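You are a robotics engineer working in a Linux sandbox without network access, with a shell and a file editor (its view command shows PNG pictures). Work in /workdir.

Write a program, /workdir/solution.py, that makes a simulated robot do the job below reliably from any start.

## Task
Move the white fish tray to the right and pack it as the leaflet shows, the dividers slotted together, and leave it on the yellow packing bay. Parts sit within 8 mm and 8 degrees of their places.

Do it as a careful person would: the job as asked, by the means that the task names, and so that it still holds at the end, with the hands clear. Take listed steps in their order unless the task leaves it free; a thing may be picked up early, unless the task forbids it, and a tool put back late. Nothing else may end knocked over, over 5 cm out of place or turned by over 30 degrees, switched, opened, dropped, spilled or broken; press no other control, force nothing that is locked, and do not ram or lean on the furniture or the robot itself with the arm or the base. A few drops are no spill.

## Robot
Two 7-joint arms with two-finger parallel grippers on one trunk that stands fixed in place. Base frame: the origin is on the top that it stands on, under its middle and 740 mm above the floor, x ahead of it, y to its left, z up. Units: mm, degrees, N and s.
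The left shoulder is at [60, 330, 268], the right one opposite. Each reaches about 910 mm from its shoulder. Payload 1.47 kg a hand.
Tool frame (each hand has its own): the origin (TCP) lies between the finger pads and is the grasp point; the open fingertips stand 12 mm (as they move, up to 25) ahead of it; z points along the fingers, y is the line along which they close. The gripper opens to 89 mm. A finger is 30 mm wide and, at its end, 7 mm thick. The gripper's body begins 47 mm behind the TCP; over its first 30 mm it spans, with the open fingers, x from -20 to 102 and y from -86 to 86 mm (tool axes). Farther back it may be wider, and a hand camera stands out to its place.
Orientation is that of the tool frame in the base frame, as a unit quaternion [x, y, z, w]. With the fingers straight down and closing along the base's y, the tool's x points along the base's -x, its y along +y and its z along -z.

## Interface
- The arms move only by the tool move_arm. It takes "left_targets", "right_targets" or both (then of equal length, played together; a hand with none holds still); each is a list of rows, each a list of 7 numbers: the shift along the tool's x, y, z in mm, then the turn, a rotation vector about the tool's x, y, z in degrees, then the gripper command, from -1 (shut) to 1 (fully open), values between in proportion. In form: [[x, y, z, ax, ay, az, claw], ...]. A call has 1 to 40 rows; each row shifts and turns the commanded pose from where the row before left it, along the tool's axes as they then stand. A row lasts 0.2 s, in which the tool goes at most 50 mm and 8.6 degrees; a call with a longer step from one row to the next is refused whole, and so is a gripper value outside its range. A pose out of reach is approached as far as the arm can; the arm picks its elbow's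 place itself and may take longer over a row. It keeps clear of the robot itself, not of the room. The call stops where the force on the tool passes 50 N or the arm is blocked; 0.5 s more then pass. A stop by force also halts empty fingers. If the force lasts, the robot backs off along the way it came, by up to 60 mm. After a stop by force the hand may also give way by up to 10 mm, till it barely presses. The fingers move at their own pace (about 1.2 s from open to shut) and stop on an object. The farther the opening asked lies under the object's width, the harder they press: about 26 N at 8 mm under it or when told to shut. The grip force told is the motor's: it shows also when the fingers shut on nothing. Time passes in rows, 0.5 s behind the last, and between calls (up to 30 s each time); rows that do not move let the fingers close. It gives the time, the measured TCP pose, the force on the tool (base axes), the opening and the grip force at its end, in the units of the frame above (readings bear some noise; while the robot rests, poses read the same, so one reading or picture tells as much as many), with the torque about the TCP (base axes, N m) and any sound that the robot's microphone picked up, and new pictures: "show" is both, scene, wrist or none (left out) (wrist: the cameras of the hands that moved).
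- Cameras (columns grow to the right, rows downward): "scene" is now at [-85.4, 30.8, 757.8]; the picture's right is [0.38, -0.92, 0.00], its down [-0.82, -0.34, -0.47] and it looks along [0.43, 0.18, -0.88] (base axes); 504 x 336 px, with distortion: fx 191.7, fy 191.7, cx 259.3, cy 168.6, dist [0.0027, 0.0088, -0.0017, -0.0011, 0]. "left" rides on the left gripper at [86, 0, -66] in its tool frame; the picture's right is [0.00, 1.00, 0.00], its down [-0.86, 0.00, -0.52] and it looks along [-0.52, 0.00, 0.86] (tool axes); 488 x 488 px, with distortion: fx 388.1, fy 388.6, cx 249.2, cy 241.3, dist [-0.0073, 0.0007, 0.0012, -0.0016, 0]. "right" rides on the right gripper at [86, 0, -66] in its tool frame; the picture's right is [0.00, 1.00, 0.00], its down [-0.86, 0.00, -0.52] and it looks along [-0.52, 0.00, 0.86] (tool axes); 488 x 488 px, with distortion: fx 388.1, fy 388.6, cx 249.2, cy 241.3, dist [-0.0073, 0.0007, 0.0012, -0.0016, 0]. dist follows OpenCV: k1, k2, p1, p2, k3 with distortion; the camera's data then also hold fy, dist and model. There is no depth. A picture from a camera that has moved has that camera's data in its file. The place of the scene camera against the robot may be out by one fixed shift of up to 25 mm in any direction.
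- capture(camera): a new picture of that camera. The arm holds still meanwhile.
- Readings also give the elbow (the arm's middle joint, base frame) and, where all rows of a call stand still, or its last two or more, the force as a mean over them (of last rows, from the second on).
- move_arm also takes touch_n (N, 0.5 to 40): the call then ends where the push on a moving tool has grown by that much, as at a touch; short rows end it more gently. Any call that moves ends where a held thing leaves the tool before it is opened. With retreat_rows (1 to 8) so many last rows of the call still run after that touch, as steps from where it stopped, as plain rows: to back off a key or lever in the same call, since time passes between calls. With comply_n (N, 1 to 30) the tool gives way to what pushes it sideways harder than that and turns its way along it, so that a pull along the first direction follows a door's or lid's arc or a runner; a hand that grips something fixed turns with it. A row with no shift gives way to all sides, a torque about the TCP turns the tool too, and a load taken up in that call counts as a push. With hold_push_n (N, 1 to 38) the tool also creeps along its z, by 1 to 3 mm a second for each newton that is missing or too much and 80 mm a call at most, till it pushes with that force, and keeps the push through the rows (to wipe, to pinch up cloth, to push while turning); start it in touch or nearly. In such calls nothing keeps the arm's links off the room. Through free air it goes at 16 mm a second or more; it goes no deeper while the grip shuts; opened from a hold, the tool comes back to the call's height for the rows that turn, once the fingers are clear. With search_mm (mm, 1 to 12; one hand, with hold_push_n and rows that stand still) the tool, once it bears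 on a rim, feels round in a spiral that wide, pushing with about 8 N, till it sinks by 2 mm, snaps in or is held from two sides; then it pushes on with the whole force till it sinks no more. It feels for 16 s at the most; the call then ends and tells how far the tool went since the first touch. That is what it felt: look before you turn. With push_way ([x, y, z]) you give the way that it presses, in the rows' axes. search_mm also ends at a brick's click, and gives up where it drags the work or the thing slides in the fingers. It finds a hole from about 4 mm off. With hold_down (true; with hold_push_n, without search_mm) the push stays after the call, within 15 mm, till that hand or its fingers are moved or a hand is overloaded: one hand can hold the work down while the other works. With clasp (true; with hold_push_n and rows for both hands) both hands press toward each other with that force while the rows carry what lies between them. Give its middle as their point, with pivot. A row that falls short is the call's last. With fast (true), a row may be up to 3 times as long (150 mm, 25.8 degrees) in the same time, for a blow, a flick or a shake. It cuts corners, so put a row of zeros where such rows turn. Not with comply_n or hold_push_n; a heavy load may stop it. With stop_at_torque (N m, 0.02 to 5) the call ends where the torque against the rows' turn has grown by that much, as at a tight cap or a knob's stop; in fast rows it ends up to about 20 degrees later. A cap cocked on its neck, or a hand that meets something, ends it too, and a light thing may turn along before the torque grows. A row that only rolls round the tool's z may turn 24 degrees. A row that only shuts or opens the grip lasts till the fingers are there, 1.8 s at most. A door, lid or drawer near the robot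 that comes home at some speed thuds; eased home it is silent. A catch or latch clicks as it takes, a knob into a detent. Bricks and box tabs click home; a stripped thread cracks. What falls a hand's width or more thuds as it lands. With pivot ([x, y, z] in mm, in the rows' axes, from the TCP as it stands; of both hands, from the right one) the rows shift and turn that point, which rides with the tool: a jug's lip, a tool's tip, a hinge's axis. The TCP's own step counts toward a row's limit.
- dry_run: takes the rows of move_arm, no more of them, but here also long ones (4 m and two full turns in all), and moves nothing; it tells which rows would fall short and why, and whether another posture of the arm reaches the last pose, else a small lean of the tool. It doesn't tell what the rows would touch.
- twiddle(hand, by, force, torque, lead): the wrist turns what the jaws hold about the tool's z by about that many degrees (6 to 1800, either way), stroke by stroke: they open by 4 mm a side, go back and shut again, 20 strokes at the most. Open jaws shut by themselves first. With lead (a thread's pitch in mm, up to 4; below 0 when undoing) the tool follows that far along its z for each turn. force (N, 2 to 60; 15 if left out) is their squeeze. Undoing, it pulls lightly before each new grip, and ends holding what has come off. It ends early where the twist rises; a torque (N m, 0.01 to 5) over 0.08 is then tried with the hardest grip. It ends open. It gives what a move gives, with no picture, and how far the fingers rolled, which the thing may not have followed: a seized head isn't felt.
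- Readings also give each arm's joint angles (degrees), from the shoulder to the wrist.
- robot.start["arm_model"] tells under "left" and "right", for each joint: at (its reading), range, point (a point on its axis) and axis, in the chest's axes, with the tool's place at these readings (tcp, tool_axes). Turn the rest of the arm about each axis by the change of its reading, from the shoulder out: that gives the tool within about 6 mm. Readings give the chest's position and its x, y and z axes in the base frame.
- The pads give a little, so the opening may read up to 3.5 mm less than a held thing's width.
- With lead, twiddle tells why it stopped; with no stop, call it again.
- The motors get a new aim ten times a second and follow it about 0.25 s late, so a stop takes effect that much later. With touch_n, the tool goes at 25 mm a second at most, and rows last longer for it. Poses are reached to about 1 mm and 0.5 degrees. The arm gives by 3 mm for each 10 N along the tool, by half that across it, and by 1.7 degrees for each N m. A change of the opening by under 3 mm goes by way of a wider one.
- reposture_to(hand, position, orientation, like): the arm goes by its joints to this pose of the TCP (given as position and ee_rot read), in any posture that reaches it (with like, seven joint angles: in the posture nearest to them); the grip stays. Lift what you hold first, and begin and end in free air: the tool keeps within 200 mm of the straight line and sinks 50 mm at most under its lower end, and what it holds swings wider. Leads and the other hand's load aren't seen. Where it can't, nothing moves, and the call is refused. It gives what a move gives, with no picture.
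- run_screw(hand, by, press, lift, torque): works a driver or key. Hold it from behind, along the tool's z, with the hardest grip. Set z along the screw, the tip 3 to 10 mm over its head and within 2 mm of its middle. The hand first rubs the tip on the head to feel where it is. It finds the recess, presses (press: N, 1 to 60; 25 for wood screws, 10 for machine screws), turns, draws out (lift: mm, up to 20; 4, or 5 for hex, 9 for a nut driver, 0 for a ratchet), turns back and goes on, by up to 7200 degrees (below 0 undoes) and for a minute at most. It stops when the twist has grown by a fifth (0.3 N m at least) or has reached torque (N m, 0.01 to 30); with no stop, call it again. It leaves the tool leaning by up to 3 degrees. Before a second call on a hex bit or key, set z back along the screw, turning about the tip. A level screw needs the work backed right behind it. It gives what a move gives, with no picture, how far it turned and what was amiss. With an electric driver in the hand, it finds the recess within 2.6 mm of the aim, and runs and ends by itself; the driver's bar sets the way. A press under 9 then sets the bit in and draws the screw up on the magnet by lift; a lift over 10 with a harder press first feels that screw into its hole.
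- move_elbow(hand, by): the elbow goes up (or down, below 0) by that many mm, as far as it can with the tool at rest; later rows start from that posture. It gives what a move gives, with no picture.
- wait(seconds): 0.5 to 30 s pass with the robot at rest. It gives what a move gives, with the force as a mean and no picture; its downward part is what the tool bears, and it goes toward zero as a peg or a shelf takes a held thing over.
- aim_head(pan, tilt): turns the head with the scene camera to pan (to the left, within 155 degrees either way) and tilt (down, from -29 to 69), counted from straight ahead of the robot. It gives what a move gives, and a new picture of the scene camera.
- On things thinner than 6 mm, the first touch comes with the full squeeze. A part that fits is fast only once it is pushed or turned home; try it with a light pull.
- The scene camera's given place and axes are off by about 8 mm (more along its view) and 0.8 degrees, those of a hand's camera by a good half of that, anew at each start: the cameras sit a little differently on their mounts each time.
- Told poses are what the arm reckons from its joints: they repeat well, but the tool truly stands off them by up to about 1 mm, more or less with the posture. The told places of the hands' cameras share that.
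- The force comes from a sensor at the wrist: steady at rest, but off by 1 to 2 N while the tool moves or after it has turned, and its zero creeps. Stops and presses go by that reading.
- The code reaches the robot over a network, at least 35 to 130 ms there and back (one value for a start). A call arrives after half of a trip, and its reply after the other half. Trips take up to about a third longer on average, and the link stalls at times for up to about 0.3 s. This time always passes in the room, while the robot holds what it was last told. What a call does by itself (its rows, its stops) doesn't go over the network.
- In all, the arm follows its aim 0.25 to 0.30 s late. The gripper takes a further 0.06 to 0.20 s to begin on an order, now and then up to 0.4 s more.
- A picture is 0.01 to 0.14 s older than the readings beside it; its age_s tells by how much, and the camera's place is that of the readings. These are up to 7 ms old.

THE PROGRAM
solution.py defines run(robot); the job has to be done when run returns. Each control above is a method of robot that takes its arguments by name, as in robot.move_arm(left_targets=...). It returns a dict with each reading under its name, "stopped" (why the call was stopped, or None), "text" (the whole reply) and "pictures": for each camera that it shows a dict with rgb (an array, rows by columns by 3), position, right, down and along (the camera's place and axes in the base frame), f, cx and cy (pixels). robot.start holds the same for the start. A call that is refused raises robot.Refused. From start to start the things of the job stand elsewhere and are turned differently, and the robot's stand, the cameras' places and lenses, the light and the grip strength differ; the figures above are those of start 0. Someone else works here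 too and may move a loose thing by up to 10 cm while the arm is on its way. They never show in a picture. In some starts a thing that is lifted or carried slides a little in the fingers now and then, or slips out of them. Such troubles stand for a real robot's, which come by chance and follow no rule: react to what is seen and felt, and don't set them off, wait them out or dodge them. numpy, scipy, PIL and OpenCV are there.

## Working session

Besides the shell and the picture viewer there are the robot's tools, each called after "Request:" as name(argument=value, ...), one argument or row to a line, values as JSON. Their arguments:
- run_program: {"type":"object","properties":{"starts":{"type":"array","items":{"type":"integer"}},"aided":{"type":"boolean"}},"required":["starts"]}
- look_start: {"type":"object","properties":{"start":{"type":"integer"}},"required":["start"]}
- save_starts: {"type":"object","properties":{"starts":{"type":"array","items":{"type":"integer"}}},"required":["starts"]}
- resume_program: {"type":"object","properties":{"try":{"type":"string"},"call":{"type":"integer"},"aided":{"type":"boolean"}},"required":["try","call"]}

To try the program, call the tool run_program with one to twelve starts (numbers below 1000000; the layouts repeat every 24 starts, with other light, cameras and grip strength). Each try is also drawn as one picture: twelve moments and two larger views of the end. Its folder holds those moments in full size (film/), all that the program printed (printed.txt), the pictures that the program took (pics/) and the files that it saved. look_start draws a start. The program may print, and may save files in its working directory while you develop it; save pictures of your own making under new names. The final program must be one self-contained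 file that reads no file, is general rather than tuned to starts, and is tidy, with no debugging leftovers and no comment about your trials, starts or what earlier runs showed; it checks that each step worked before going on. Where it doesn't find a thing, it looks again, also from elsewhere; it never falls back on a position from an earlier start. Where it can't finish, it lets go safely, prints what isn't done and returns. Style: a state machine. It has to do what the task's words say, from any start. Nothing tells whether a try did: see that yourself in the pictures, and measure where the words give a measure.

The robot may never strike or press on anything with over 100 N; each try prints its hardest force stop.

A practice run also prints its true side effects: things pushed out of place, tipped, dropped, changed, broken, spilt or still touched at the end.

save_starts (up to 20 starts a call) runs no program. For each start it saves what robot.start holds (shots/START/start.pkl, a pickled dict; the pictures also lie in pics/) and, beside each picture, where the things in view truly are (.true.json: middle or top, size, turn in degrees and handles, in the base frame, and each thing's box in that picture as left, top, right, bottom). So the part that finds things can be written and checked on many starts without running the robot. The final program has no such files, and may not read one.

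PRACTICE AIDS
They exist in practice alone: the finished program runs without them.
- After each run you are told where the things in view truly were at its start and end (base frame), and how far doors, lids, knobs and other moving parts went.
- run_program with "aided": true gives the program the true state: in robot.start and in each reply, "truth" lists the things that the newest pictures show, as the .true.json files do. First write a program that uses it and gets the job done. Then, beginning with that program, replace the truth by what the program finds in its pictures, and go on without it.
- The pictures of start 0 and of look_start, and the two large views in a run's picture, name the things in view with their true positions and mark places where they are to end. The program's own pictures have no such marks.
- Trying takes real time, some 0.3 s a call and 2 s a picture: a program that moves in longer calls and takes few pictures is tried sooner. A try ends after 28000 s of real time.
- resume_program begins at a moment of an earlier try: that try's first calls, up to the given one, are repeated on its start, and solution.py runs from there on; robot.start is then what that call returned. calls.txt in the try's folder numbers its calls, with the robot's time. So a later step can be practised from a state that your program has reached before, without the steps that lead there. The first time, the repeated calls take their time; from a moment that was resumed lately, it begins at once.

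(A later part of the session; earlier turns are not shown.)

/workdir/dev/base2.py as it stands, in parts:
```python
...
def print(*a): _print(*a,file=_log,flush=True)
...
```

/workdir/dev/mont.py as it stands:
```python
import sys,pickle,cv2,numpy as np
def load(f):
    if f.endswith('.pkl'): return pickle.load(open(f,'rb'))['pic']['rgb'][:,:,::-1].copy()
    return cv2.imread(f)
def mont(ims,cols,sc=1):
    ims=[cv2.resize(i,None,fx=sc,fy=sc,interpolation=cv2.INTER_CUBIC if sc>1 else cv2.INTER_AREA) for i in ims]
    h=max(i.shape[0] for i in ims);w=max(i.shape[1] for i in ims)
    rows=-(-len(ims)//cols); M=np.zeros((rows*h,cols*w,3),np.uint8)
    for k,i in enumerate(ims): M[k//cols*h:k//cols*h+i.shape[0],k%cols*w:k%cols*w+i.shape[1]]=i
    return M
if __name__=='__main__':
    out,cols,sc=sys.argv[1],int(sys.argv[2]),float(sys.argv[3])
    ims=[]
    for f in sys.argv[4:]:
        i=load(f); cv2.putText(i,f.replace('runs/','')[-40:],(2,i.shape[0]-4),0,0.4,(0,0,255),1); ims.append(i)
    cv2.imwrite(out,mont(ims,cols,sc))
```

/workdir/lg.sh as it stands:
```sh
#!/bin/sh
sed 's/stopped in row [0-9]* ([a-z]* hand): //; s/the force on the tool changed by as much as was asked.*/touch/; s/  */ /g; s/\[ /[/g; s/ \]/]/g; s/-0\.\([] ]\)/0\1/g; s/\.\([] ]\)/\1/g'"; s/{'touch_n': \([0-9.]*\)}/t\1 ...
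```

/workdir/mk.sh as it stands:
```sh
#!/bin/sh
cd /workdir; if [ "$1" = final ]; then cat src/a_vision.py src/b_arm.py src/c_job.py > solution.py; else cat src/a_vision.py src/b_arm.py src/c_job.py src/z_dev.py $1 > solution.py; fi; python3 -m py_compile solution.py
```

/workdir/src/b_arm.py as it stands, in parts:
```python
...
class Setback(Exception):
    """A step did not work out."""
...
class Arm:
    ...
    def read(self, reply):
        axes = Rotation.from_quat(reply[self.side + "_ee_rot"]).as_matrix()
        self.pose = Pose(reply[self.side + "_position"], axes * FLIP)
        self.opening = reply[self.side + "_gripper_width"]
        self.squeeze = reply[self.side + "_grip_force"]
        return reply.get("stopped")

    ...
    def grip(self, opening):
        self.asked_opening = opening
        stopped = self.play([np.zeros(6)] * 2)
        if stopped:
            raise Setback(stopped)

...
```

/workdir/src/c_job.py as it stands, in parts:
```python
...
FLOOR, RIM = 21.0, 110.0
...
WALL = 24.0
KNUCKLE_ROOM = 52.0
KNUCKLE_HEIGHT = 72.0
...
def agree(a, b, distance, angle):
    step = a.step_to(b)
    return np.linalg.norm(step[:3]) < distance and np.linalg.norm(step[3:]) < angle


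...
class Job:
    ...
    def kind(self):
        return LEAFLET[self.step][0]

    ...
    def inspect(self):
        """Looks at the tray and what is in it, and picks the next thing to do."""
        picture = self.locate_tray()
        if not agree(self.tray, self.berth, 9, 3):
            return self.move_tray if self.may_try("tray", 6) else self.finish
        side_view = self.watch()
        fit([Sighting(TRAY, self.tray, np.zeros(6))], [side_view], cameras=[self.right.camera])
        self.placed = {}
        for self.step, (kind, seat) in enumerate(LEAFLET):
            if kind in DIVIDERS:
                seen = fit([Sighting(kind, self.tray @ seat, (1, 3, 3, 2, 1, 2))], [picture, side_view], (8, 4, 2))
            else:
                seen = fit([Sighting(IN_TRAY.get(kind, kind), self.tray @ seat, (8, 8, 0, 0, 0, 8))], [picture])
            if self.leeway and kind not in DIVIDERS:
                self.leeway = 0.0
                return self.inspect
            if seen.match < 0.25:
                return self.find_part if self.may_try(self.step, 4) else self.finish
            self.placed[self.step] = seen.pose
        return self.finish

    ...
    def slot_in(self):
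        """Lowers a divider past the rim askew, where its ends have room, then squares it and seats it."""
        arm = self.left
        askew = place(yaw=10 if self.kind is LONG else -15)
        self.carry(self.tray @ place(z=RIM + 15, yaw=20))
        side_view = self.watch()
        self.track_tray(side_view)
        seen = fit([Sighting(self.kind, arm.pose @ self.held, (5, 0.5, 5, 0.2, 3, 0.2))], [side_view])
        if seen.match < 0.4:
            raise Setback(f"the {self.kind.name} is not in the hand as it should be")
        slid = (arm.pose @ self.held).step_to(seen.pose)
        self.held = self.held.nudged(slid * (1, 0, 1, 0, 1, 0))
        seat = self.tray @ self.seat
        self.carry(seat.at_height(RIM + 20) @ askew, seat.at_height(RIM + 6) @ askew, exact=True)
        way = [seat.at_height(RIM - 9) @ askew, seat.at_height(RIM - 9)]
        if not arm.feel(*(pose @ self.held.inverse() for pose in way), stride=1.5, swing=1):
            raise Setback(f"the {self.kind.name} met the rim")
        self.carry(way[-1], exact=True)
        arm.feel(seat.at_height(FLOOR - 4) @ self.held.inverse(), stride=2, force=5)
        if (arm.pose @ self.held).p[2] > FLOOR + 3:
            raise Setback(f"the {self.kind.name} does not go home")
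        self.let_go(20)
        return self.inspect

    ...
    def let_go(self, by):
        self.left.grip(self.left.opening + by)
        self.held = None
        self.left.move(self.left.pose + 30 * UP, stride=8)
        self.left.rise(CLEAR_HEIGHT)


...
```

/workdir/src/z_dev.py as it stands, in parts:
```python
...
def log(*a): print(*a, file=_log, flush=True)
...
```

```bash
cd /workdir && cat > dev/insp.py <<'E'
import sys,glob,re,numpy as np,collections
D=collections.defaultdict(list)
for r in sorted(sum((glob.glob(f'/workdir/runs/{a}_start*') for a in sys.argv[1:]),[])):
    st=None
    for l in open(r+'/log.txt'):
        if l.startswith('STATE'): st=l.split()[1]
        m=re.match(r'\s+fit (.*?) \[(.*?)\] step \[(.*?)\] match (\S+) view (\S+) (?:ERR \[(.*?)\])?',l)
        if m and m[6]:
            e=np.array(m[6].split(),float); 
            D[st,m[1],bool(np.linalg.norm(e[:3])<12)].append(np.r_[np.array(m[3].split(),float),float(m[4]),e])
np.set_printoptions(precision=1,suppress=True,linewidth=200)
for k in sorted(D):
    a=np.array(D[k]); print(k,len(a),'match',np.round(np.percentile(a[:,6],[0,5,50,100]),2).tolist(), *(('maxstep',abs(a[:,:6]).max(0),'errmean',a[:,7:].mean(0),'errmax',abs(a[:,7:]).max(0)) if k[2] else ()))
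E
python3 dev/insp.py 015; ls runs; cat dev/vt.py
```

```text
('find_bay', 'long divider', False) 1 match [0.71, 0.71, 0.71, 0.71]
('find_bay', 'long divider', True) 7 match [0.88, 0.88, 0.89, 0.99] maxstep [26.7  5.7  4.8  0.   0.   1.7] errmean [ 0.6  1.2 -2.9  0.1] errmax [1.3 2.  4.8 0.4]
('find_bay', 'packing bay', True) 8 match [0.63, 0.65, 0.82, 0.97] maxstep [4.8 9.7 0.  0.  0.  0.2] errmean [ 0.6 -0.1  0.   0.1] errmax [1.5 1.3 0.  0.2]
('find_part', 'cod portion', False) 41 match [0.14, 0.15, 0.23, 0.27]
('find_part', 'cod portion', True) 23 match [0.87, 0.88, 0.95, 1.0] maxstep [1.9 2.1 0.  0.  0.  5.4] errmean [ 0.3 -0.2  0.   0. ] errmax [1.5 1.6 0.  0.6]
('find_part', 'ice pack', False) 19 match [0.0, 0.0, 0.19, 0.44]
('find_part', 'ice pack', True) 24 match [0.54, 0.6, 0.82, 0.99] maxstep [6.4 2.4 0.  0.  0.  3.9] errmean [ 0.4 -0.2  0.   0.1] errmax [1.7 2.  0.  0.7]
('find_part', 'long divider', False) 28 match [0.35, 0.38, 0.55, 0.67]
('find_part', 'long divider', True) 10 match [0.68, 0.69, 0.98, 1.0] maxstep [13.4  1.9  4.4  0.   0.   1. ] errmean [ 0.2  0.2 -0.8  0.2] errmax [1.4 1.7 1.5 0.4]
('find_part', 'salmon portion', False) 2 match [0.13, 0.13, 0.14, 0.14]
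('find_part', 'salmon portion', True) 26 match [0.63, 0.66, 0.79, 0.91] maxstep [4.9 1.8 0.  0.  0.  3.9] errmean [ 0.6 -0.1  0.   0. ] errmax [2.1 1.6 0.  0.7]
('find_part', 'short divider', False) 44 match [0.07, 0.08, 0.22, 1.0]
('find_part', 'short divider', True) 28 match [0.5, 0.56, 0.86, 0.96] maxstep [5.8 3.2 7.3 0.  0.  0.5] errmean [ 0.3  0.6 -1.8  0. ] errmax [1.6 2.4 6.7 1.5]
('inspect', 'cod portion', False) 16 match [0.07, 0.07, 0.08, 0.14]
('inspect', 'cod portion', True) 24 match [0.41, 0.65, 0.82, 0.96] maxstep [1.3 2.  0.  0.  0.  2.3] errmean [ 0.6 -0.1 -0.3 -0.1] errmax [1.6 1.6 4.  0.8]
('inspect', 'fish tray', True) 192 match [0.71, 0.77, 0.89, 1.0] maxstep [7.3 4.1 0.  0.  0.  3.5] errmean [ 0.1 -0.3  0.   0. ] errmax [1.7 1.5 0.  0.5]
('inspect', 'ice pack', False) 21 match [0.0, 0.0, 0.0, 0.0]
('inspect', 'ice pack', True) 91 match [0.6, 0.83, 0.93, 1.0] maxstep [3.7 2.  0.  0.  0.  2. ] errmean [-0.9 -0.4 -0.2  0.1] errmax [3.  2.3 4.  2. ]
('inspect', 'long divider', False) 21 match [0.0, 0.0, 0.33, 0.62]
('inspect', 'long divider', True) 69 match [0.7, 0.75, 0.79, 0.97] maxstep [2.6 2.7 3.2 1.5 0.8 0.3] errmean [ 0.4  0.3 -1.7  0. ] errmax [1.9 2.  3.2 0.6]
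('inspect', 'salmon portion', False) 17 match [0.0, 0.0, 0.0, 0.02]
('inspect', 'salmon portion', True) 56 match [0.59, 0.64, 0.76, 0.93] maxstep [1.9 2.1 0.  0.  0.  1.6] errmean [ 0.4 -0.2 -0.2 -0. ] errmax [2.4 1.7 4.  1. ]
('inspect', 'short divider', False) 18 match [0.0, 0.0, 0.0, 0.0]
('inspect', 'short divider', True) 132 match [0.41, 0.54, 0.69, 0.86] maxstep [ 2.5  8.   3.7 10.   2.5  0.5] errmean [-0.4 -0.2 -0.3  0.1] errmax [3.7 1.9 2.2 0.7]
('lay_in', 'cod portion', True) 16 match [0.78, 0.82, 0.88, 0.93] maxstep [2.3 1.4 1.  0.3 0.8 0.9] errmean [ 0.5 -0.3  0.2 -0.1] errmax [2.1 1.6 1.3 0.9]
('lay_in', 'fish tray', True) 48 match [0.64, 0.69, 0.77, 0.86] maxstep [0.2 0.1 0.  0.  0.  0. ] errmean [ 0.  -0.4  0.   0. ] errmax [1.3 1.5 0.  0.3]
('lay_in', 'ice pack', True) 16 match [0.97, 0.97, 0.99, 1.01] maxstep [1.2 1.5 5.9 0.8 1.1 0.4] errmean [ 0.2 -0.4 -0.4  0.1] errmax [1.  1.7 1.1 0.4]
('lay_in', 'salmon portion', True) 16 match [0.84, 0.84, 0.9, 0.97] maxstep [1.5 0.9 5.5 0.3 1.3 0.8] errmean [ 0.6 -0.5  0.   0.1] errmax [2.3 1.6 0.9 0.6]
('move_tray', 'fish tray', True) 50 match [0.58, 0.69, 0.89, 0.96] maxstep [4.4 2.5 0.  0.  0.  0.3] errmean [ 0.3 -0.9 -0.2  0.1] errmax [1.4 3.2 1.  0.6]
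('pick', 'cod portion', True) 16 match [0.86, 0.88, 0.99, 1.0] maxstep [1.2 1.1 0.  0.  0.  0.2] errmean [-0.  -0.3  0.  -0. ] errmax [1.4 1.7 0.  0.4]
('pick', 'ice pack', True) 17 match [0.81, 0.88, 0.98, 1.0] maxstep [0.8 1.8 0.  0.  0.  0.6] errmean [ 0.2 -0.4  0.   0.2] errmax [1.3 1.4 0.  0.6]
('pick', 'long divider', True) 10 match [0.88, 0.9, 0.97, 0.99] maxstep [1.  0.6 0.4 0.  0.  0.1] errmean [-0.4  0.1 -1.   0.2] errmax [1.6 1.5 1.8 0.5]
('pick', 'salmon portion', False) 2 match [0.09, 0.13, 0.53, 0.98]
('pick', 'salmon portion', True) 16 match [0.84, 0.85, 0.92, 0.98] maxstep [1.3 1.  0.  0.  0.  0.7] errmean [ 0.2 -0.2  0.  -0.1] errmax [1.2 1.5 0.  0.5]
('pick', 'short divider', True) 18 match [0.58, 0.83, 0.97, 1.0] maxstep [1.6 1.4 4.5 0.  0.  1.4] errmean [-0.2 -0.1 -1.3  0. ] errmax [1.7 2.  7.7 0.2]
('slot_in', 'fish tray', False) 1 match [0.17, 0.17, 0.17, 0.17]
('slot_in', 'fish tray', True) 30 match [0.58, 0.6, 0.68, 0.71] maxstep [0.2 0.2 0.  0.  0.  0.1] errmean [ 0.1 -0.4  0.   0. ] errmax [1.4 1.5 0.  0.4]
('slot_in', 'long divider', True) 8 match [0.67, 0.74, 0.9, 0.93] maxstep [2.  1.1 9.7 0.7 0.7 0.2] errmean [ 0.1 -0.5 -1.   0.2] errmax [1.3 1.7 1.8 0.6]
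('slot_in', 'short divider', True) 22 match [0.66, 0.66, 0.8, 0.9] maxstep [5.  1.1 6.5 0.4 7.1 0.2] errmean [-0.4 -0.7 -1.1  0. ] errmax [1.5 1.5 1.8 0.4]
002_start1
004_start1
005_start1
006_start1
007_start0
007_start11
007_start14
007_start2
007_start3
007_start8
008_start2
009_start2
010_start0
011_start0
012_start0
013_start0
014_start0
015_start1
015_start14
015_start2
015_start3
015_start4
015_start5
015_start6
015_start8
import sys,glob,pickle,json,time
sys.path[:0]=['/workdir/src','/workdir/dev']
from a_vision import *
from mont import mont
np.set_printoptions(precision=2,suppress=True,linewidth=200)
KINDS={'bay':BAY,'tray':TRAY,'long':LONG,'short':SHORT,'ice':ICE,'salmon':SALMON,'cod':COD}
def fold(a): return (a+90)%180-90
def load(f,cams):
    d=pickle.load(open(f,'rb')); h='left' if '_left' in f else 'right' if '_right' in f else 'scene'
    p=Picture(d['pic'],cams.setdefault(h,Camera()),d['last'].get(h+'_gripper_width')); p.truth=d['truth']; p.last=d['last']; p.f=f
    return p
def truths(truth,name):
    out=[]
    for t in truth:
        if name in t['name']:
            if 'top' in t: out.append(place(*t['top'],fold(t['yaw']+90)))
            elif t['tilt']<3: out.append(place(*t['centre'][:2],t['centre'][2]-t['size'][2]/2,fold(t['yaw'])))
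    return out
def err(pose,ts):
    if not ts: return np.full(4,999.)
    t=min(ts,key=lambda t:np.linalg.norm(t.p-pose.p)); return np.r_[pose.p-t.p,fold(pose.yaw-t.yaw)]
def draw(p,ss,sc=2):
    im=cv2.resize(np.asarray(p.data['rgb'])[:,:,::-1],None,fx=sc,fy=sc,interpolation=cv2.INTER_CUBIC)
    T=lambda u:((u+.5)*sc-.5)
    for s in ss:
        for c,v,_ in s.kind.outlines:
            cv2.polylines(im,[cv2.convexHull((T(p.project(s.pose(v)))*16).astype(np.int32))],True,(255,0,255),1,cv2.LINE_AA,4)
            e=Edges(p,(c,v,_),s.pose,4)
            for u,m in zip(e.pixels,e.misses(s.pose)): cv2.circle(im,tuple((T(u)*16).astype(int)),24,(0,255,0) if abs(m)<.7 else (0,0,255),-1,cv2.LINE_AA,4)
    return im
def calibrated(pat='runs/00[67]_*'):
    C={}
    for r in sorted(glob.glob(pat)):
        cams=C[r]={}
        P=[load(f,cams) for f in sorted(glob.glob(r+'/snap*_bay.pkl')+glob.glob(r+'/snap*_tray.pkl'))]
        b=Sighting(BAY,search(BAY,P[0],(200,500,100,450),range(-6,7,3))[0]); fit([b],P,cameras=[cams['left']])
        print(r,cams['left'].mount,err(b.pose,truths(P[0].truth,'bay')),round(b.match,2))
    return C
```

```bash
cd /workdir && python3 - <<'E'
p='src/c_job.py'; s=open(p).read()
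s=s.replace("KNUCKLE_ROOM = 52.0","KNUCKLE_ROOM = 62.0")
s=s.replace("""        if (arm.pose @ self.held).p[2] > FLOOR + 3:
            raise Setback(f"the {self.kind.name} does not go home")
        self.let_go(20)""","""        if (arm.pose @ self.held).p[2] > FLOOR + 11:
            raise Setback(f"the {self.kind.name} does not go home")
        arm.grip(arm.opening + 3.5)
        self.let_go(14)""")
s=s.replace("""            if seen.match < 0.25:
                return self.find_part""","""            if seen.match < 0.25 or not agree(seen.pose, self.tray @ seat, 11, 11):
                return self.find_part""")
open(p,'w').write(s)
E
./mk.sh
```

```text
(no output)
```

Request:
run_program(
  starts=[7,9,10,12,13,15,16,17,18,19,21,22],
  aided=true,
)

```text
start 7: the program ran to its end; ended at 422 s after 242 calls; force stops 0; side effects: none; picture: runs/016_start7/film.png
truly, at the start (base frame, mm): yellow packing bay top [365.0, 275.0, 0.0], turned 90.0 degrees; white fish tray middle [289.0, 11.0, 55.0], turned 165.0 degrees; long divider middle [385.0, 471.0, 41.0], turned -180.0 degrees; short divider middle [385.0, 505.0, 41.0], turned -180.0 degrees; short divider middle [385.0, 539.0, 41.0], turned -180.0 degrees; salmon portion middle [525.0, 617.0, 15.0], turned 177.0 degrees; cod portion middle [377.0, 738.0, 15.0], turned 150.0 degrees; small ice pack middle [532.0, 721.0, 12.0], turned -178.0 degrees; salmon portion middle [256.0, 612.0, 15.0], turned 175.0 degrees; cod portion middle [406.0, 614.0, 15.0], turned -176.0 degrees; small ice pack middle [238.0, 701.0, 12.0], turned -167.0 degrees; leaflet middle [56.0, 628.0, 133.0], turned 92.0 degrees
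truly, at the end (base frame, mm): white fish tray middle [367.0, 275.0, 55.0], turned 180.0 degrees; long divider middle [367.0, 275.0, 56.0], turned -180.0 degrees; short divider middle [425.0, 276.0, 56.0], turned -90.0 degrees; short divider middle [308.0, 276.0, 56.0], turned -90.0 degrees; salmon portion middle [484.0, 219.0, 36.0], turned 180.0 degrees; cod portion middle [248.0, 218.0, 36.0], turned 180.0 degrees; small ice pack middle [367.0, 331.0, 33.0], turned 179.0 degrees; salmon portion middle [250.0, 331.0, 36.0], turned 180.0 degrees; cod portion middle [485.0, 330.0, 36.0], turned 179.0 degrees; small ice pack middle [368.0, 220.0, 33.0], turned 180.0 degrees

start 9: the program ran to its end; ended at 445 s after 261 calls; force stops 0; side effects: none; picture: runs/016_start9/film.png
truly, at the start (base frame, mm): yellow packing bay top [365.0, 275.0, 0.0], turned 90.0 degrees; white fish tray middle [306.0, -11.0, 55.0], turned -161.0 degrees; long divider middle [377.0, 454.0, 35.0], turned -180.0 degrees; short divider middle [385.0, 505.0, 41.0], turned -180.0 degrees; short divider middle [385.0, 539.0, 41.0], turned -180.0 degrees; salmon portion middle [499.0, 591.0, 15.0], turned 171.0 degrees; cod portion middle [387.0, 711.0, 15.0], turned 177.0 degrees; small ice pack middle [525.0, 692.0, 12.0], turned -163.0 degrees; salmon portion middle [260.0, 611.0, 15.0], turned 176.0 degrees; cod portion middle [380.0, 610.0, 15.0], turned -177.0 degrees; small ice pack middle [254.0, 705.0, 12.0], turned -157.0 degrees; leaflet middle [47.0, 649.0, 133.0], turned 84.0 degrees
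truly, at the end (base frame, mm): yellow packing bay top [365.0, 275.0, 0.0], turned 90.0 degrees; white fish tray middle [365.0, 277.0, 55.0], turned -180.0 degrees; long divider middle [363.0, 279.0, 56.0], turned -180.0 degrees; short divider middle [422.0, 279.0, 56.0], turned -90.0 degrees; short divider middle [305.0, 279.0, 56.0], turned -90.0 degrees; salmon portion middle [481.0, 220.0, 36.0], turned 179.0 degrees; cod portion middle [246.0, 221.0, 36.0], turned 179.0 degrees; small ice pack middle [365.0, 335.0, 33.0], turned 178.0 degrees; salmon portion middle [248.0, 333.0, 36.0], turned -180.0 degrees; cod portion middle [482.0, 335.0, 36.0], turned -179.0 degrees; small ice pack middle [364.0, 220.0, 33.0], turned 180.0 degrees

start 10: the program ran to its end; ended at 469 s after 263 calls; force stops 0; side effects: none; picture: runs/016_start10/film.png
truly, at the start (base frame, mm): yellow packing bay top [365.0, 275.0, 0.0], turned 90.0 degrees; white fish tray middle [332.0, 53.0, 55.0], turned -164.0 degrees; long divider middle [380.0, 450.0, 35.0], turned 176.0 degrees; short divider middle [385.0, 505.0, 41.0], turned -180.0 degrees; short divider middle [385.0, 539.0, 41.0], turned -180.0 degrees; salmon portion middle [517.0, 596.0, 15.0], turned 168.0 degrees; cod portion middle [374.0, 697.0, 15.0], turned -173.0 degrees; small ice pack middle [525.0, 715.0, 12.0], turned 161.0 degrees; salmon portion middle [259.0, 600.0, 15.0], turned -172.0 degrees; cod portion middle [383.0, 613.0, 15.0], turned -180.0 degrees; small ice pack middle [250.0, 695.0, 12.0], turned -177.0 degrees; leaflet middle [84.0, 658.0, 133.0], turned 91.0 degrees
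truly, at the end (base frame, mm): yellow packing bay top [365.0, 275.0, 0.0], turned 90.0 degrees; white fish tray middle [366.0, 277.0, 55.0], turned -180.0 degrees; long divider middle [364.0, 278.0, 56.0], turned -179.0 degrees; short divider middle [422.0, 279.0, 56.0], turned -90.0 degrees; short divider middle [305.0, 278.0, 56.0], turned -90.0 degrees; salmon portion middle [483.0, 221.0, 36.0], turned -180.0 degrees; cod portion middle [248.0, 220.0, 36.0], turned 179.0 degrees; small ice pack middle [365.0, 332.0, 33.0], turned -180.0 degrees; salmon portion middle [249.0, 330.0, 36.0], turned -180.0 degrees; cod portion middle [483.0, 333.0, 36.0], turned 180.0 degrees; small ice pack middle [364.0, 220.0, 33.0], turned -179.0 degrees

start 12: the program ran to its end; ended at 433 s after 256 calls; force stops 0; side effects: none; picture: runs/016_start12/film.png
truly, at the start (base frame, mm): yellow packing bay top [315.0, 275.0, 0.0], turned 90.0 degrees; white fish tray middle [293.0, -19.0, 55.0], turned -169.0 degrees; long divider middle [335.0, 471.0, 41.0], turned -180.0 degrees; short divider middle [335.0, 505.0, 41.0], turned -180.0 degrees; short divider middle [335.0, 539.0, 41.0], turned -180.0 degrees; salmon portion middle [466.0, 613.0, 15.0], turned -175.0 degrees; cod portion middle [343.0, 712.0, 15.0], turned -176.0 degrees; small ice pack middle [481.0, 733.0, 12.0], turned 176.0 degrees; salmon portion middle [197.0, 598.0, 15.0], turned -172.0 degrees; cod portion middle [326.0, 625.0, 15.0], turned -176.0 degrees; small ice pack middle [197.0, 708.0, 12.0], turned -173.0 degrees; leaflet middle [17.0, 610.0, 133.0], turned 93.0 degrees
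truly, at the end (base frame, mm): white fish tray middle [342.0, 275.0, 55.0], turned 180.0 degrees; long divider middle [343.0, 276.0, 56.0], turned 180.0 degrees; short divider middle [285.0, 276.0, 56.0], turned -91.0 degrees; short divider middle [401.0, 275.0, 56.0], turned -90.0 degrees; salmon portion middle [459.0, 220.0, 36.0], turned -180.0 degrees; cod portion middle [225.0, 219.0, 36.0], turned 179.0 degrees; small ice pack middle [342.0, 333.0, 33.0], turned 180.0 degrees; salmon portion middle [223.0, 333.0, 36.0], turned -180.0 degrees; cod portion middle [458.0, 333.0, 36.0], turned 180.0 degrees; small ice pack middle [341.0, 219.0, 33.0], turned -180.0 degrees
pick: stopped in row 6 (left hand): the held thing left the tool; the commanded pose is now the measured one

start 13: the program ran to its end; ended at 418 s after 244 calls; force stops 0; side effects: none; picture: runs/016_start13/film.png
truly, at the start (base frame, mm): yellow packing bay top [315.0, 275.0, 0.0], turned 90.0 degrees; white fish tray middle [306.0, 72.0, 55.0], turned 178.0 degrees; long divider middle [335.0, 471.0, 41.0], turned -180.0 degrees; short divider middle [335.0, 505.0, 41.0], turned -180.0 degrees; short divider middle [335.0, 539.0, 41.0], turned -180.0 degrees; salmon portion middle [464.0, 610.0, 15.0], turned 173.0 degrees; cod portion middle [316.0, 701.0, 15.0], turned -180.0 degrees; small ice pack middle [468.0, 725.0, 12.0], turned 154.0 degrees; salmon portion middle [194.0, 608.0, 15.0], turned -168.0 degrees; cod portion middle [346.0, 602.0, 15.0], turned -179.0 degrees; small ice pack middle [200.0, 715.0, 12.0], turned -180.0 degrees; leaflet middle [-9.0, 652.0, 133.0], turned 94.0 degrees
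truly, at the end (base frame, mm): white fish tray middle [342.0, 276.0, 55.0], turned -180.0 degrees; long divider middle [343.0, 276.0, 56.0], turned 180.0 degrees; short divider middle [402.0, 275.0, 56.0], turned -90.0 degrees; short divider middle [284.0, 276.0, 56.0], turned -90.0 degrees; salmon portion middle [459.0, 219.0, 36.0], turned -179.0 degrees; cod portion middle [225.0, 219.0, 36.0], turned 180.0 degrees; small ice pack middle [342.0, 333.0, 33.0], turned -180.0 degrees; salmon portion middle [225.0, 330.0, 36.0], turned -180.0 degrees; cod portion middle [459.0, 332.0, 36.0], turned -180.0 degrees; small ice pack middle [341.0, 218.0, 33.0], turned -179.0 degrees

start 15: the program ran to its end; ended at 418 s after 237 calls; force stops 0; side effects: none; picture: runs/016_start15/film.png
truly, at the start (base frame, mm): yellow packing bay top [315.0, 275.0, 0.0], turned 90.0 degrees; white fish tray middle [302.0, 22.0, 55.0], turned 178.0 degrees; long divider middle [335.0, 471.0, 41.0], turned -180.0 degrees; short divider middle [335.0, 505.0, 41.0], turned -180.0 degrees; short divider middle [335.0, 539.0, 41.0], turned -180.0 degrees; salmon portion middle [477.0, 612.0, 15.0], turned -170.0 degrees; cod portion middle [331.0, 736.0, 15.0], turned 171.0 degrees; small ice pack middle [480.0, 722.0, 12.0], turned 165.0 degrees; salmon portion middle [207.0, 612.0, 15.0], turned 178.0 degrees; cod portion middle [331.0, 629.0, 15.0], turned -179.0 degrees; small ice pack middle [211.0, 707.0, 12.0], turned 178.0 degrees; leaflet middle [12.0, 647.0, 133.0], turned 83.0 degrees
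truly, at the end (base frame, mm): white fish tray middle [341.0, 276.0, 55.0], turned -180.0 degrees; long divider middle [342.0, 277.0, 56.0], turned 180.0 degrees; short divider middle [401.0, 277.0, 56.0], turned -90.0 degrees; short divider middle [283.0, 277.0, 56.0], turned -90.0 degrees; salmon portion middle [458.0, 222.0, 36.0], turned -179.0 degrees; cod portion middle [224.0, 221.0, 36.0], turned -180.0 degrees; small ice pack middle [339.0, 334.0, 33.0], turned -178.0 degrees; salmon portion middle [224.0, 335.0, 36.0], turned -179.0 degrees; cod portion middle [456.0, 333.0, 36.0], turned -180.0 degrees; small ice pack middle [341.0, 222.0, 33.0], turned -180.0 degrees

start 16: the program ran to its end; ended at 418 s after 243 calls; force stops 0; side effects: none; picture: runs/016_start16/film.png
truly, at the start (base frame, mm): yellow packing bay top [365.0, 275.0, 0.0], turned 90.0 degrees; white fish tray middle [318.0, -27.0, 55.0], turned 159.0 degrees; long divider middle [385.0, 471.0, 41.0], turned -180.0 degrees; short divider middle [385.0, 505.0, 41.0], turned -180.0 degrees; short divider middle [385.0, 539.0, 41.0], turned -180.0 degrees; salmon portion middle [528.0, 616.0, 15.0], turned -180.0 degrees; cod portion middle [393.0, 700.0, 15.0], turned -178.0 degrees; small ice pack middle [519.0, 726.0, 12.0], turned 174.0 degrees; salmon portion middle [229.0, 600.0, 15.0], turned -171.0 degrees; cod portion middle [376.0, 622.0, 15.0], turned -176.0 degrees; small ice pack middle [210.0, 696.0, 12.0], turned 174.0 degrees; leaflet middle [33.0, 662.0, 133.0], turned 88.0 degrees
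truly, at the end (base frame, mm): white fish tray middle [366.0, 276.0, 55.0], turned 180.0 degrees; long divider middle [366.0, 275.0, 56.0], turned 179.0 degrees; short divider middle [425.0, 275.0, 56.0], turned -90.0 degrees; short divider middle [308.0, 276.0, 56.0], turned -90.0 degrees; salmon portion middle [482.0, 222.0, 36.0], turned -180.0 degrees; cod portion middle [247.0, 220.0, 36.0], turned 179.0 degrees; small ice pack middle [365.0, 334.0, 33.0], turned 180.0 degrees; salmon portion middle [248.0, 333.0, 36.0], turned -180.0 degrees; cod portion middle [482.0, 334.0, 36.0], turned -180.0 degrees; small ice pack middle [365.0, 220.0, 33.0], turned -180.0 degrees

start 17: the program ran to its end; ended at 523 s after 304 calls; force stops 0; side effects: none; picture: runs/016_start17/film.png
truly, at the start (base frame, mm): yellow packing bay top [365.0, 275.0, 0.0], turned 90.0 degrees; white fish tray middle [287.0, 24.0, 55.0], turned 173.0 degrees; long divider middle [401.0, 448.0, 35.0], turned -173.0 degrees; short divider middle [385.0, 505.0, 41.0], turned -180.0 degrees; short divider middle [385.0, 539.0, 41.0], turned -180.0 degrees; salmon portion middle [515.0, 602.0, 15.0], turned 155.0 degrees; cod portion middle [372.0, 736.0, 15.0], turned 169.0 degrees; small ice pack middle [508.0, 714.0, 12.0], turned -180.0 degrees; salmon portion middle [250.0, 607.0, 15.0], turned -175.0 degrees; cod portion middle [390.0, 609.0, 15.0], turned -179.0 degrees; leaflet middle [56.0, 672.0, 133.0], turned 91.0 degrees
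truly, at the end (base frame, mm): white fish tray middle [366.0, 277.0, 55.0], turned -180.0 degrees; long divider middle [367.0, 276.0, 56.0], turned -180.0 degrees; short divider middle [425.0, 276.0, 56.0], turned -91.0 degrees; short divider middle [308.0, 276.0, 56.0], turned -90.0 degrees; salmon portion middle [484.0, 221.0, 36.0], turned -179.0 degrees; cod portion middle [249.0, 221.0, 36.0], turned -180.0 degrees; small ice pack middle [365.0, 333.0, 33.0], turned -180.0 degrees; salmon portion middle [250.0, 333.0, 36.0], turned -179.0 degrees; cod portion middle [483.0, 335.0, 36.0], turned -180.0 degrees; small ice pack middle [366.0, 221.0, 33.0], turned 180.0 degrees
pick: stopped in row 4 (left hand): the held thing left the tool; the commanded pose is now the measured one
pick: stopped in row 6 (left hand): the held thing left the tool; the commanded pose is now the measured one
pick: the fingers missed the cod portion

start 18: the program ran to its end; ended at 441 s after 257 calls; force stops 0; side effects: none; picture: runs/016_start18/film.png
truly, at the start (base frame, mm): yellow packing bay top [315.0, 275.0, 0.0], turned 90.0 degrees; white fish tray middle [297.0, -68.0, 55.0], turned 170.0 degrees; long divider middle [338.0, 454.0, 35.0], turned -179.0 degrees; short divider middle [335.0, 505.0, 41.0], turned -180.0 degrees; short divider middle [335.0, 539.0, 41.0], turned -180.0 degrees; salmon portion middle [477.0, 616.0, 15.0], turned -180.0 degrees; cod portion middle [321.0, 698.0, 15.0], turned 175.0 degrees; small ice pack middle [463.0, 710.0, 12.0], turned 163.0 degrees; salmon portion middle [199.0, 610.0, 15.0], turned -167.0 degrees; cod portion middle [356.0, 605.0, 15.0], turned 180.0 degrees; small ice pack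 middle [189.0, 725.0, 12.0], turned -172.0 degrees; leaflet middle [6.0, 632.0, 133.0], turned 86.0 degrees
truly, at the end (base frame, mm): white fish tray middle [343.0, 276.0, 55.0], turned -180.0 degrees; long divider middle [342.0, 277.0, 56.0], turned -179.0 degrees; short divider middle [401.0, 278.0, 56.0], turned -90.0 degrees; short divider middle [284.0, 276.0, 56.0], turned -90.0 degrees; salmon portion middle [460.0, 219.0, 36.0], turned 179.0 degrees; cod portion middle [226.0, 220.0, 36.0], turned 179.0 degrees; small ice pack middle [343.0, 218.0, 33.0], turned -179.0 degrees; salmon portion middle [224.0, 333.0, 36.0], turned -179.0 degrees; cod portion middle [459.0, 332.0, 36.0], turned 180.0 degrees; small ice pack middle [344.0, 333.0, 33.0], turned -179.0 degrees

start 19: the program ran to its end; ended at 439 s after 254 calls; force stops 0; side effects: none; picture: runs/016_start19/film.png
truly, at the start (base frame, mm): yellow packing bay top [315.0, 275.0, 0.0], turned 90.0 degrees; white fish tray middle [286.0, -24.0, 55.0], turned -174.0 degrees; long divider middle [335.0, 471.0, 41.0], turned -180.0 degrees; short divider middle [335.0, 505.0, 41.0], turned -180.0 degrees; short divider middle [335.0, 539.0, 41.0], turned -180.0 degrees; salmon portion middle [457.0, 608.0, 15.0], turned 169.0 degrees; cod portion middle [336.0, 716.0, 15.0], turned -173.0 degrees; small ice pack middle [480.0, 704.0, 12.0], turned 180.0 degrees; salmon portion middle [162.0, 620.0, 15.0], turned 177.0 degrees; cod portion middle [335.0, 624.0, 15.0], turned -175.0 degrees; small ice pack middle [194.0, 733.0, 12.0], turned -179.0 degrees; leaflet middle [-12.0, 633.0, 133.0], turned 87.0 degrees
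truly, at the end (base frame, mm): white fish tray middle [342.0, 275.0, 55.0], turned 180.0 degrees; long divider middle [343.0, 275.0, 56.0], turned 180.0 degrees; short divider middle [402.0, 275.0, 56.0], turned -90.0 degrees; short divider middle [284.0, 275.0, 56.0], turned -90.0 degrees; salmon portion middle [459.0, 217.0, 36.0], turned 180.0 degrees; cod portion middle [460.0, 329.0, 36.0], turned -180.0 degrees; small ice pack middle [342.0, 217.0, 33.0], turned 180.0 degrees; salmon portion middle [226.0, 330.0, 36.0], turned 180.0 degrees; cod portion middle [225.0, 218.0, 36.0], turned 179.0 degrees; small ice pack middle [344.0, 331.0, 33.0], turned -180.0 degrees
pick: the fingers missed the cod portion

start 21: the program ran to its end; ended at 493 s after 290 calls; force stops 0; side effects: none; picture: runs/016_start21/film.png
truly, at the start (base frame, mm): yellow packing bay top [315.0, 275.0, 0.0], turned 90.0 degrees; white fish tray middle [306.0, -8.0, 55.0], turned -178.0 degrees; long divider middle [329.0, 456.0, 35.0], turned 179.0 degrees; short divider middle [335.0, 505.0, 41.0], turned -180.0 degrees; short divider middle [335.0, 539.0, 41.0], turned -180.0 degrees; salmon portion middle [492.0, 594.0, 15.0], turned 175.0 degrees; cod portion middle [336.0, 730.0, 15.0], turned -167.0 degrees; small ice pack middle [478.0, 729.0, 12.0], turned -178.0 degrees; salmon portion middle [212.0, 607.0, 15.0], turned -178.0 degrees; cod portion middle [348.0, 616.0, 15.0], turned 177.0 degrees; small ice pack middle [210.0, 697.0, 12.0], turned 176.0 degrees; leaflet middle [35.0, 634.0, 133.0], turned 91.0 degrees
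truly, at the end (base frame, mm): yellow packing bay top [315.0, 275.0, 0.0], turned 90.0 degrees; white fish tray middle [344.0, 277.0, 55.0], turned 180.0 degrees; long divider middle [342.0, 278.0, 56.0], turned 180.0 degrees; short divider middle [400.0, 278.0, 56.0], turned -90.0 degrees; short divider middle [283.0, 278.0, 56.0], turned -90.0 degrees; salmon portion middle [459.0, 220.0, 36.0], turned 180.0 degrees; cod portion middle [225.0, 220.0, 36.0], turned 180.0 degrees; small ice pack middle [343.0, 333.0, 33.0], turned -178.0 degrees; salmon portion middle [225.0, 333.0, 36.0], turned 180.0 degrees; cod portion middle [460.0, 333.0, 36.0], turned 180.0 degrees; small ice pack middle [343.0, 219.0, 33.0], turned -180.0 degrees
pick: stopped in row 6 (left hand): the held thing left the tool; the commanded pose is now the measured one
lay_in: stopped in row 9 (left hand): the held thing left the tool; the commanded pose is now the measured one

start 22: the program ran to its end; ended at 217 s after 139 calls; force stops 0; side effects: none; picture: runs/016_start22/film.png
truly, at the start (base frame, mm): yellow packing bay top [315.0, 275.0, 0.0], turned 90.0 degrees; white fish tray middle [336.0, 43.0, 55.0], turned 178.0 degrees; long divider middle [345.0, 451.0, 35.0], turned -175.0 degrees; short divider middle [335.0, 505.0, 41.0], turned -180.0 degrees; short divider middle [335.0, 539.0, 41.0], turned -180.0 degrees; salmon portion middle [487.0, 600.0, 15.0], turned 168.0 degrees; cod portion middle [340.0, 716.0, 15.0], turned 166.0 degrees; small ice pack middle [487.0, 705.0, 12.0], turned 173.0 degrees; salmon portion middle [207.0, 619.0, 15.0], turned -178.0 degrees; cod portion middle [357.0, 615.0, 15.0], turned -174.0 degrees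; small ice pack middle [208.0, 737.0, 12.0], turned -161.0 degrees; leaflet middle [35.0, 636.0, 133.0], turned 90.0 degrees
truly, at the end (base frame, mm): yellow packing bay top [315.0, 275.0, 0.0], turned 90.0 degrees; white fish tray middle [343.0, 253.0, 55.0], turned 180.0 degrees; long divider middle [343.0, 234.0, 23.0], turned 165.0 degrees; short divider middle [335.0, 505.0, 41.0], turned -180.0 degrees; short divider middle [335.0, 539.0, 41.0], turned -180.0 degrees; salmon portion middle [487.0, 600.0, 15.0], turned 168.0 degrees; cod portion middle [340.0, 716.0, 15.0], turned 166.0 degrees; small ice pack middle [487.0, 705.0, 12.0], turned 173.0 degrees; salmon portion middle [207.0, 619.0, 15.0], turned -178.0 degrees; cod portion middle [357.0, 615.0, 15.0], turned -174.0 degrees; small ice pack middle [208.0, 737.0, 12.0], turned -161.0 degrees
slot_in: the long divider does not go home
slot_in: the long divider does not go home
put_back: stopped in row 4 (left hand): the held thing left the tool; the commanded pose is now the measured one
find_part: no long divider is to be seen
find_part: no long divider is to be seen
find_part: no long divider is to be seen
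Not done: long divider
Not done: short divider
Not done: short divider
Not done: ice pack
Not done: ice pack
Not done: salmon portion
Not done: salmon portion
Not done: cod portion
Not done: cod portion
```

```bash
cd /workdir; ./lg.sh 016_start22 | sed 's/ j \[[^]]*\]//' | awk '/STATE pick step 0/{f=1} f' | head -70
```

```text
STATE pick step 0 cpu 3
 #40 move l 7 65.0 [397.4 454.4 173.3 4.7 -0.4 -0.2] F [-2.9 -2.5 0.3] w 18.0 0.0 
 #41 snap015_left_pick.pkl
 fit long divider [398.4 454.5 -3.8 4.5 0 0] step [0 0.4 -2.8 0 0 0] match 0.94 view 0.74 ERR [53.4 3.5 -3.8 -0.5]
 #42 move l 4 66.5 [398.9 454.9 105.5 4.7 0.1 0.2] F [-3 -2.8 0.5] w 18.0 0.2 
 #43 move l 12 t4.0 69.5 [398 454.4 71.5 4.2 0.1 0.2] F [-0.1 0 0.1] w 18.0 0.1 
 #44 move l 2 71.0 [398 454.4 71.4 4.2 0.1 0.2] F [0.1 0 0.1] w 4.0 24.3 
 #45 move l 4 72.4 [398.3 454.5 96.2 4.1 -0.2 0] F [-0.1 0.2 -0.2] w 4.0 24.9 
 #46 move l 6 74.2 [397.3 454.7 205.2 4.4 0.3 0.1] F [0.2 0 -0.1] w 4.0 24.5 
STATE slot_in step 0 cpu 4
 #47 move l 10 76.8 [339.3 251.6 199.5 19.9 0.2 0.5] F [0 0.1 -0.1] w 4.0 24.6 
 #48 snap016_right_slot_in.pkl
 TRUE long divider [289 234 163 20 1]
 fit fish tray [340.3 252.1 0 0.3 0 0] step [0 -0.1 0 0 0 0] match 0.69 view 1.00 ERR [-1.7 -0.9 0 0.3]
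 fit long divider [334.7 251.7 125.5 20.1 0.4 0.7] step [-4.8 0.9 1.2 0.4 -0.3 -0.1] match 0.57 view 0.98 ERR [45.7 17.2 -2.5 0.1]
 #49 move l 3 78.2 [345.4 252.4 190.6 10 -0.2 0.2] F [-0.1 0 0] w 4.0 25.1 
 #50 move l 11 t4.0 81.1 [345.8 252.2 175.5 10 -0.5 0] F [0.6 0.1 1.5] w 4.0 24.9 
 #51 move l 11 t4.0 83.9 [344.9 252.7 175.2 -0.2 0.1 0] F [0.4 -0.1 0.9] w 4.0 25.0 
 #52 move l 1 84.7 [344.4 250.9 175.1 0.2 0 0.8] F [0 0.1 0] w 4.0 25.1 
 #53 move l 1 85.7 [345.1 252 174.6 -0.3 -0.3 -0.2] F [0.1 0 -0.1] w 4.0 25.1 
 #54 move l 40 t5 91.8 [345.1 252.7 124.2 0.1 -0.6 0] F [0.1 0 0.7] w 4.0 24.5 STOP touch
 #55 move l 23 t5 93.0 [345.3 252.4 124.1 0.1 -0.3 0.2] F [0.6 -0.1 0.3] w 4.0 25.2 STOP touch
SETBACK the long divider does not go home
STATE recover step 0 cpu 4
 #56 move l 2 94.0 [345.2 252.4 124.2 0.1 -0.3 0.2] F [0.3 -0.3 0.8] w 4.0 24.4 
 #57 move l 4 95.5 [352.5 251.5 201.6 0 1.5 0.3] F [23.5 -0.1 -6] w 4.0 25.7 
 #58 move l 1 96.3 [345.2 252.4 200.4 0.5 -0.3 -0.1] F [23.2 0.2 -6.4] w 4.0 25.1 
STATE slot_in step 0 cpu 4
 #59 move l 4 97.7 [347.7 254.8 199 18.1 -0.3 0.1] F [29.8 4.3 -6.6] w 14.4 27.3 
 #60 snap017_right_slot_in.pkl
 TRUE white fish tray [339 250 55 -1 0]
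 TRUE long divider [305 255 170 -1 10]
 fit fish tray [337.7 249.6 0 -0.8 0 0] step [-2.7 -2.5 0 0 0 -1] match 0.60 view 1.00 ERR [-1.3 -0.4 0 0.2]
 fit long divider [333.8 250.2 124.2 18.3 -19.6 -0.2] step [-9.7 0 -0.9 0 19.4 -0.1] match 0.42 view 0.94 ERR [39.9 -1 -12.8 19.2]
 #61 move l 5 99.5 [316.3 246.6 189.9 10.7 17.9 1.1] F [0.1 0.9 -0.3] w 4.0 24.7 
 #62 move l 1 100.4 [326.5 247.7 191 9 19 0.2] F [-0.2 0.9 -0.4] w 4.0 24.6 
 #63 move l 10 t4.0 103.0 [326.8 247.7 175.9 9 19 0.2] F [0.3 -0.2 0] w 4.0 25.0 
 #64 move l 10 t4.0 105.6 [326.4 249.5 176.5 -0.9 19.9 0.6] F [-0.2 -0.2 -0.4] w 4.0 24.3 
 #65 move l 1 106.4 [326.4 249.7 176.3 -1.1 19.1 -0.2] F [0 0 -0.2] w 4.0 24.5 
 #66 move l 40 t5 112.0 [325.8 249.7 130.8 -1 18.6 0.3] F [-0.1 -0.7 1.8] w 4.0 24.6 STOP touch
 #67 move l 26 t5 114.9 [325.9 250.4 130.8 -1 19.2 0.3] F [0.1 0 1.2] w 4.0 24.6 STOP touch
SETBACK the long divider does not go home
STATE recover step 0 cpu 4
 #68 move l 2 115.9 [325.3 249.4 131 -1 19.2 0.4] F [0.3 0 0.3] w 4.0 24.4 
 #69 move l 4 117.3 [324.7 250.2 200 -1.1 19.3 0.4] F [0.3 -0.1 -0.4] w 4.0 24.9 
STATE put_back step 0 cpu 4
 #70 move l 10 119.9 [398.4 454.5 209 4.6 -0.1 -0.3] F [0.3 -2.6 0.2] w 4.0 24.6 
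 #71 move l 1 120.8 [398.4 454.2 210.1 4.5 0.1 0.2] F [0.5 -2.4 0.2] w 4.0 24.9 
 #72 move l 40 t4.0 124.0 [399 453.5 177.1 4.8 0.3 0] F [0.3 -1.1 0.5] w 4.0 24.9 STOP touch
 #73 move l 40 t4.0 126.2 [399.3 453.8 169.8 4.4 0.7 -0.4] F [1.5 -2.5 0.7] w 4.0 24.6 STOP touch
 #74 move l 40 t4.0 127.6 [399.2 453.8 169.2 4.2 0.8 -0.4] F [1.6 -2.8 0.8] w 4.0 25.1 STOP touch
 #75 move l 2 129.0 [398.5 454.6 168.9 4.8 -0.2 -0.1] F [0.4 -1.7 0.4] w 17.3 2.8 
 #76 move l 4 130.3 [398.4 454.5 184.5 4.8 -0.2 0.1] F [-0.1 0.1 -0.1] w 16.0 0.0 STOP the held thing left the tool; the commanded pose is now the measured one 
SETBACK the held thing left the tool; the commanded pose is now the measured one
STATE recover step 0 cpu 4
 #77 move l 2 131.5 [398.4 454.6 184.5 4.8 -0.2 0.1] F [0.1 -0.1 0.1] w 23.9 0.0 
 #78 move l 1 132.3 [398.3 454.7 200.8 4.8 -0.2 0.1] F [-0.1 -0.5 -0.2] w 23.9 0.0 
STATE inspect step 0 cpu 4
 #79 move l 9 134.7 [364.5 249.2 420.2 0.1 22.3 -0.1] F [-0.2 0.9 -0.3] w 88.7 0.2 
 #80 snap018_left_inspect.pkl
 TRUE white fish tray [390 310 55 13 0]
 TRUE long divider [393 291 23 -2 90]
 fit fish tray [345.6 245.5 0 -1.7 0 0] step [7.9 -4 0 0 0 -0.9] match 0.01 view 1.00 ERR [-44.4 -64.5 0 -14.7]
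 fit fish tray [388.6 310.2 0 13.1 0 0] step [-1.8 -1.5 0 0 0 1.1] match 0.82 view 0.88 ERR [-1.4 0.2 0 0.1]
STATE move_tray step 0 cpu 4
 #81 move l 9 137.5 [431 413.8 432.2 60.2 14.7 0] F [0.2 0.8 -0.1] w 88.7 0.1 
 #82 move r 14 140.9 [416.8 188.1 145.4 13.1 0.2 0] F [0.2 -0.3 -0.2] w 49.7 0.0 
 #83 snap019_left_move_tray.pkl
 fit fish tray [387.9 309.7 0 13 0 0] step [-0.7 -0.4 0 0 0 -0.1] match 0.95 view 0.96 ERR [-2.1 -0.3 0 0]
 #84 move r 20 t4.0 145.6 [415.5 188.2 87.1 13.1 0.2 0] F [0.1 -0.1 -0.1] w 49.7 0.1 
```

```bash
cd /workdir && cat > dev/slips.sh <<'E'
#!/bin/sh
for d in /workdir/runs/$1_start*; do r=$(basename $d); /workdir/lg.sh $r | sed 's/ j \[[^]]*\]//; s/; the commanded.*//' | awk -v r=$r '/^STATE/{st=$2" "$4} /move/{ if (/left the tool/) {print r, st; print prev; print; n=1; k=0}; prev=$0} n&&/TRUE/&&!/leaflet/{print; if(++k>2)n=0} /STATE (slot|lay)/{n=0}'; done
E
chmod +x dev/slips.sh; dev/slips.sh 016
```

```text
016_start12 pick 3
 #127 move l 4 219.8 [197.3 708 54.7 6.8 0 0] F [0.1 0 -1] w 54.1 21.4 
 #128 move l 6 222.2 [197.3 709.4 162 6.8 0.2 0.2] F [-0.3 0.1 0] w 46.9 0.0 STOP the held thing left the tool
 TRUE small ice pack [196 710 12 4 0]
016_start17 pick 4
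 #164 move l 2 287.6 [508.5 714.8 31.6 0.5 -0.1 -0.1] F [-0.2 -0.2 0.8] w 54.0 22.1 
 #165 move l 4 289.9 [507.9 714.7 55.9 0.5 0.1 0.1] F [0.2 -0.2 0.2] w 47.2 0.0 STOP the held thing left the tool
 TRUE small ice pack [508 717 12 -1 0]
016_start17 pick 7
 #242 move l 4 420.2 [390.7 608.3 62.7 0.6 0.2 -0.1] F [-0.2 0.2 -1.7] w 52.1 22.2 
 #243 move l 6 422.6 [391.4 609 167.1 0.6 0.3 0.1] F [0.1 -0.1 -0.1] w 45.1 0.0 STOP the held thing left the tool
 TRUE cod portion [390 611 15 1 0]
016_start21 pick 4
 #167 move l 4 282.5 [476.8 727.2 55.5 1.6 -0.2 0] F [0.1 -0.2 -1.5] w 54.1 27.8 
 #168 move l 6 284.6 [477.5 728.6 162.6 1.6 -0.1 0.2] F [0 -0.1 0.2] w 47.5 0.2 STOP the held thing left the tool
 TRUE small ice pack [478 731 12 -2 0]
016_start21 lay_in 6
 #223 move l 6 377.1 [213.9 605.6 167.1 2.5 -15.2 0] F [-0.1 0.3 -1.9] w 52.1 27.1 
 #224 move l 13 379.3 [222 463.8 167.8 1 -15 2.4] F [-0.1 -0.2 -0.1] w 44.9 0.2 STOP the held thing left the tool
 TRUE salmon portion [204 529 15 68 0]
016_start22 put_back 0
 #75 move l 2 129.0 [398.5 454.6 168.9 4.8 -0.2 -0.1] F [0.4 -1.7 0.4] w 17.3 2.8 
 #76 move l 4 130.3 [398.4 454.5 184.5 4.8 -0.2 0.1] F [-0.1 0.1 -0.1] w 16.0 0.0 STOP the held thing left the tool
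 TRUE white fish tray [390 310 55 13 0]
 TRUE long divider [393 291 23 -2 90]
 TRUE white fish tray [352 236 55 0 0]
```

```bash
cd /workdir && ./lg.sh 016_start22 | grep -E "fit long|snap01[45]" | head -8; python3 dev/mont.py /tmp/m.png 3 1 runs/016_start22/snap014*.pkl runs/016_start22/snap015*.pkl runs/016_start22/snap016*.pkl
```

```text
 fit long divider [343.4 450.3 -0.6 4.4 0 0] step [-1.8 4.3 -3.6 0 0 -1.6] match 0.92 view 0.83 ERR [-1.6 -0.7 -0.6 -0.6]
 fit long divider [340.3 252.1 21 0.2 0 0] step [0 0 0 0 0 0] match 0.00 view 1.00 ERR [-4.7 -198.9 21 -4.8]
 #39 snap014_left_find_part.pkl
 fit long divider [398.4 454.1 -1 4.5 0 0] step [28.8 -0.1 -4 0 0 0.5] match 0.82 view 1.00 ERR [53.4 3.1 -1 -0.5]
 fit long divider [141.5 432.8 1 5 0 0] step [27.9 -1.4 -2 0 0 1] match 0.56 view 0.71 ERR [-203.5 -18.2 1 0]
 fit long divider [607 468.2 1.7 3.6 0 0] step [-19.4 -6 -1.3 0 0 -2.4] match 0.53 view 0.43 ERR [262 17.2 1.7 -1.4]
 fit long divider [153.3 433.8 0.8 4.9 0 0] step [15 14.7 -2.2 0 0 -7.1] match 0.58 view 0.75 ERR [-191.7 -17.2 0.8 -0.1]
 #41 snap015_left_pick.pkl
```

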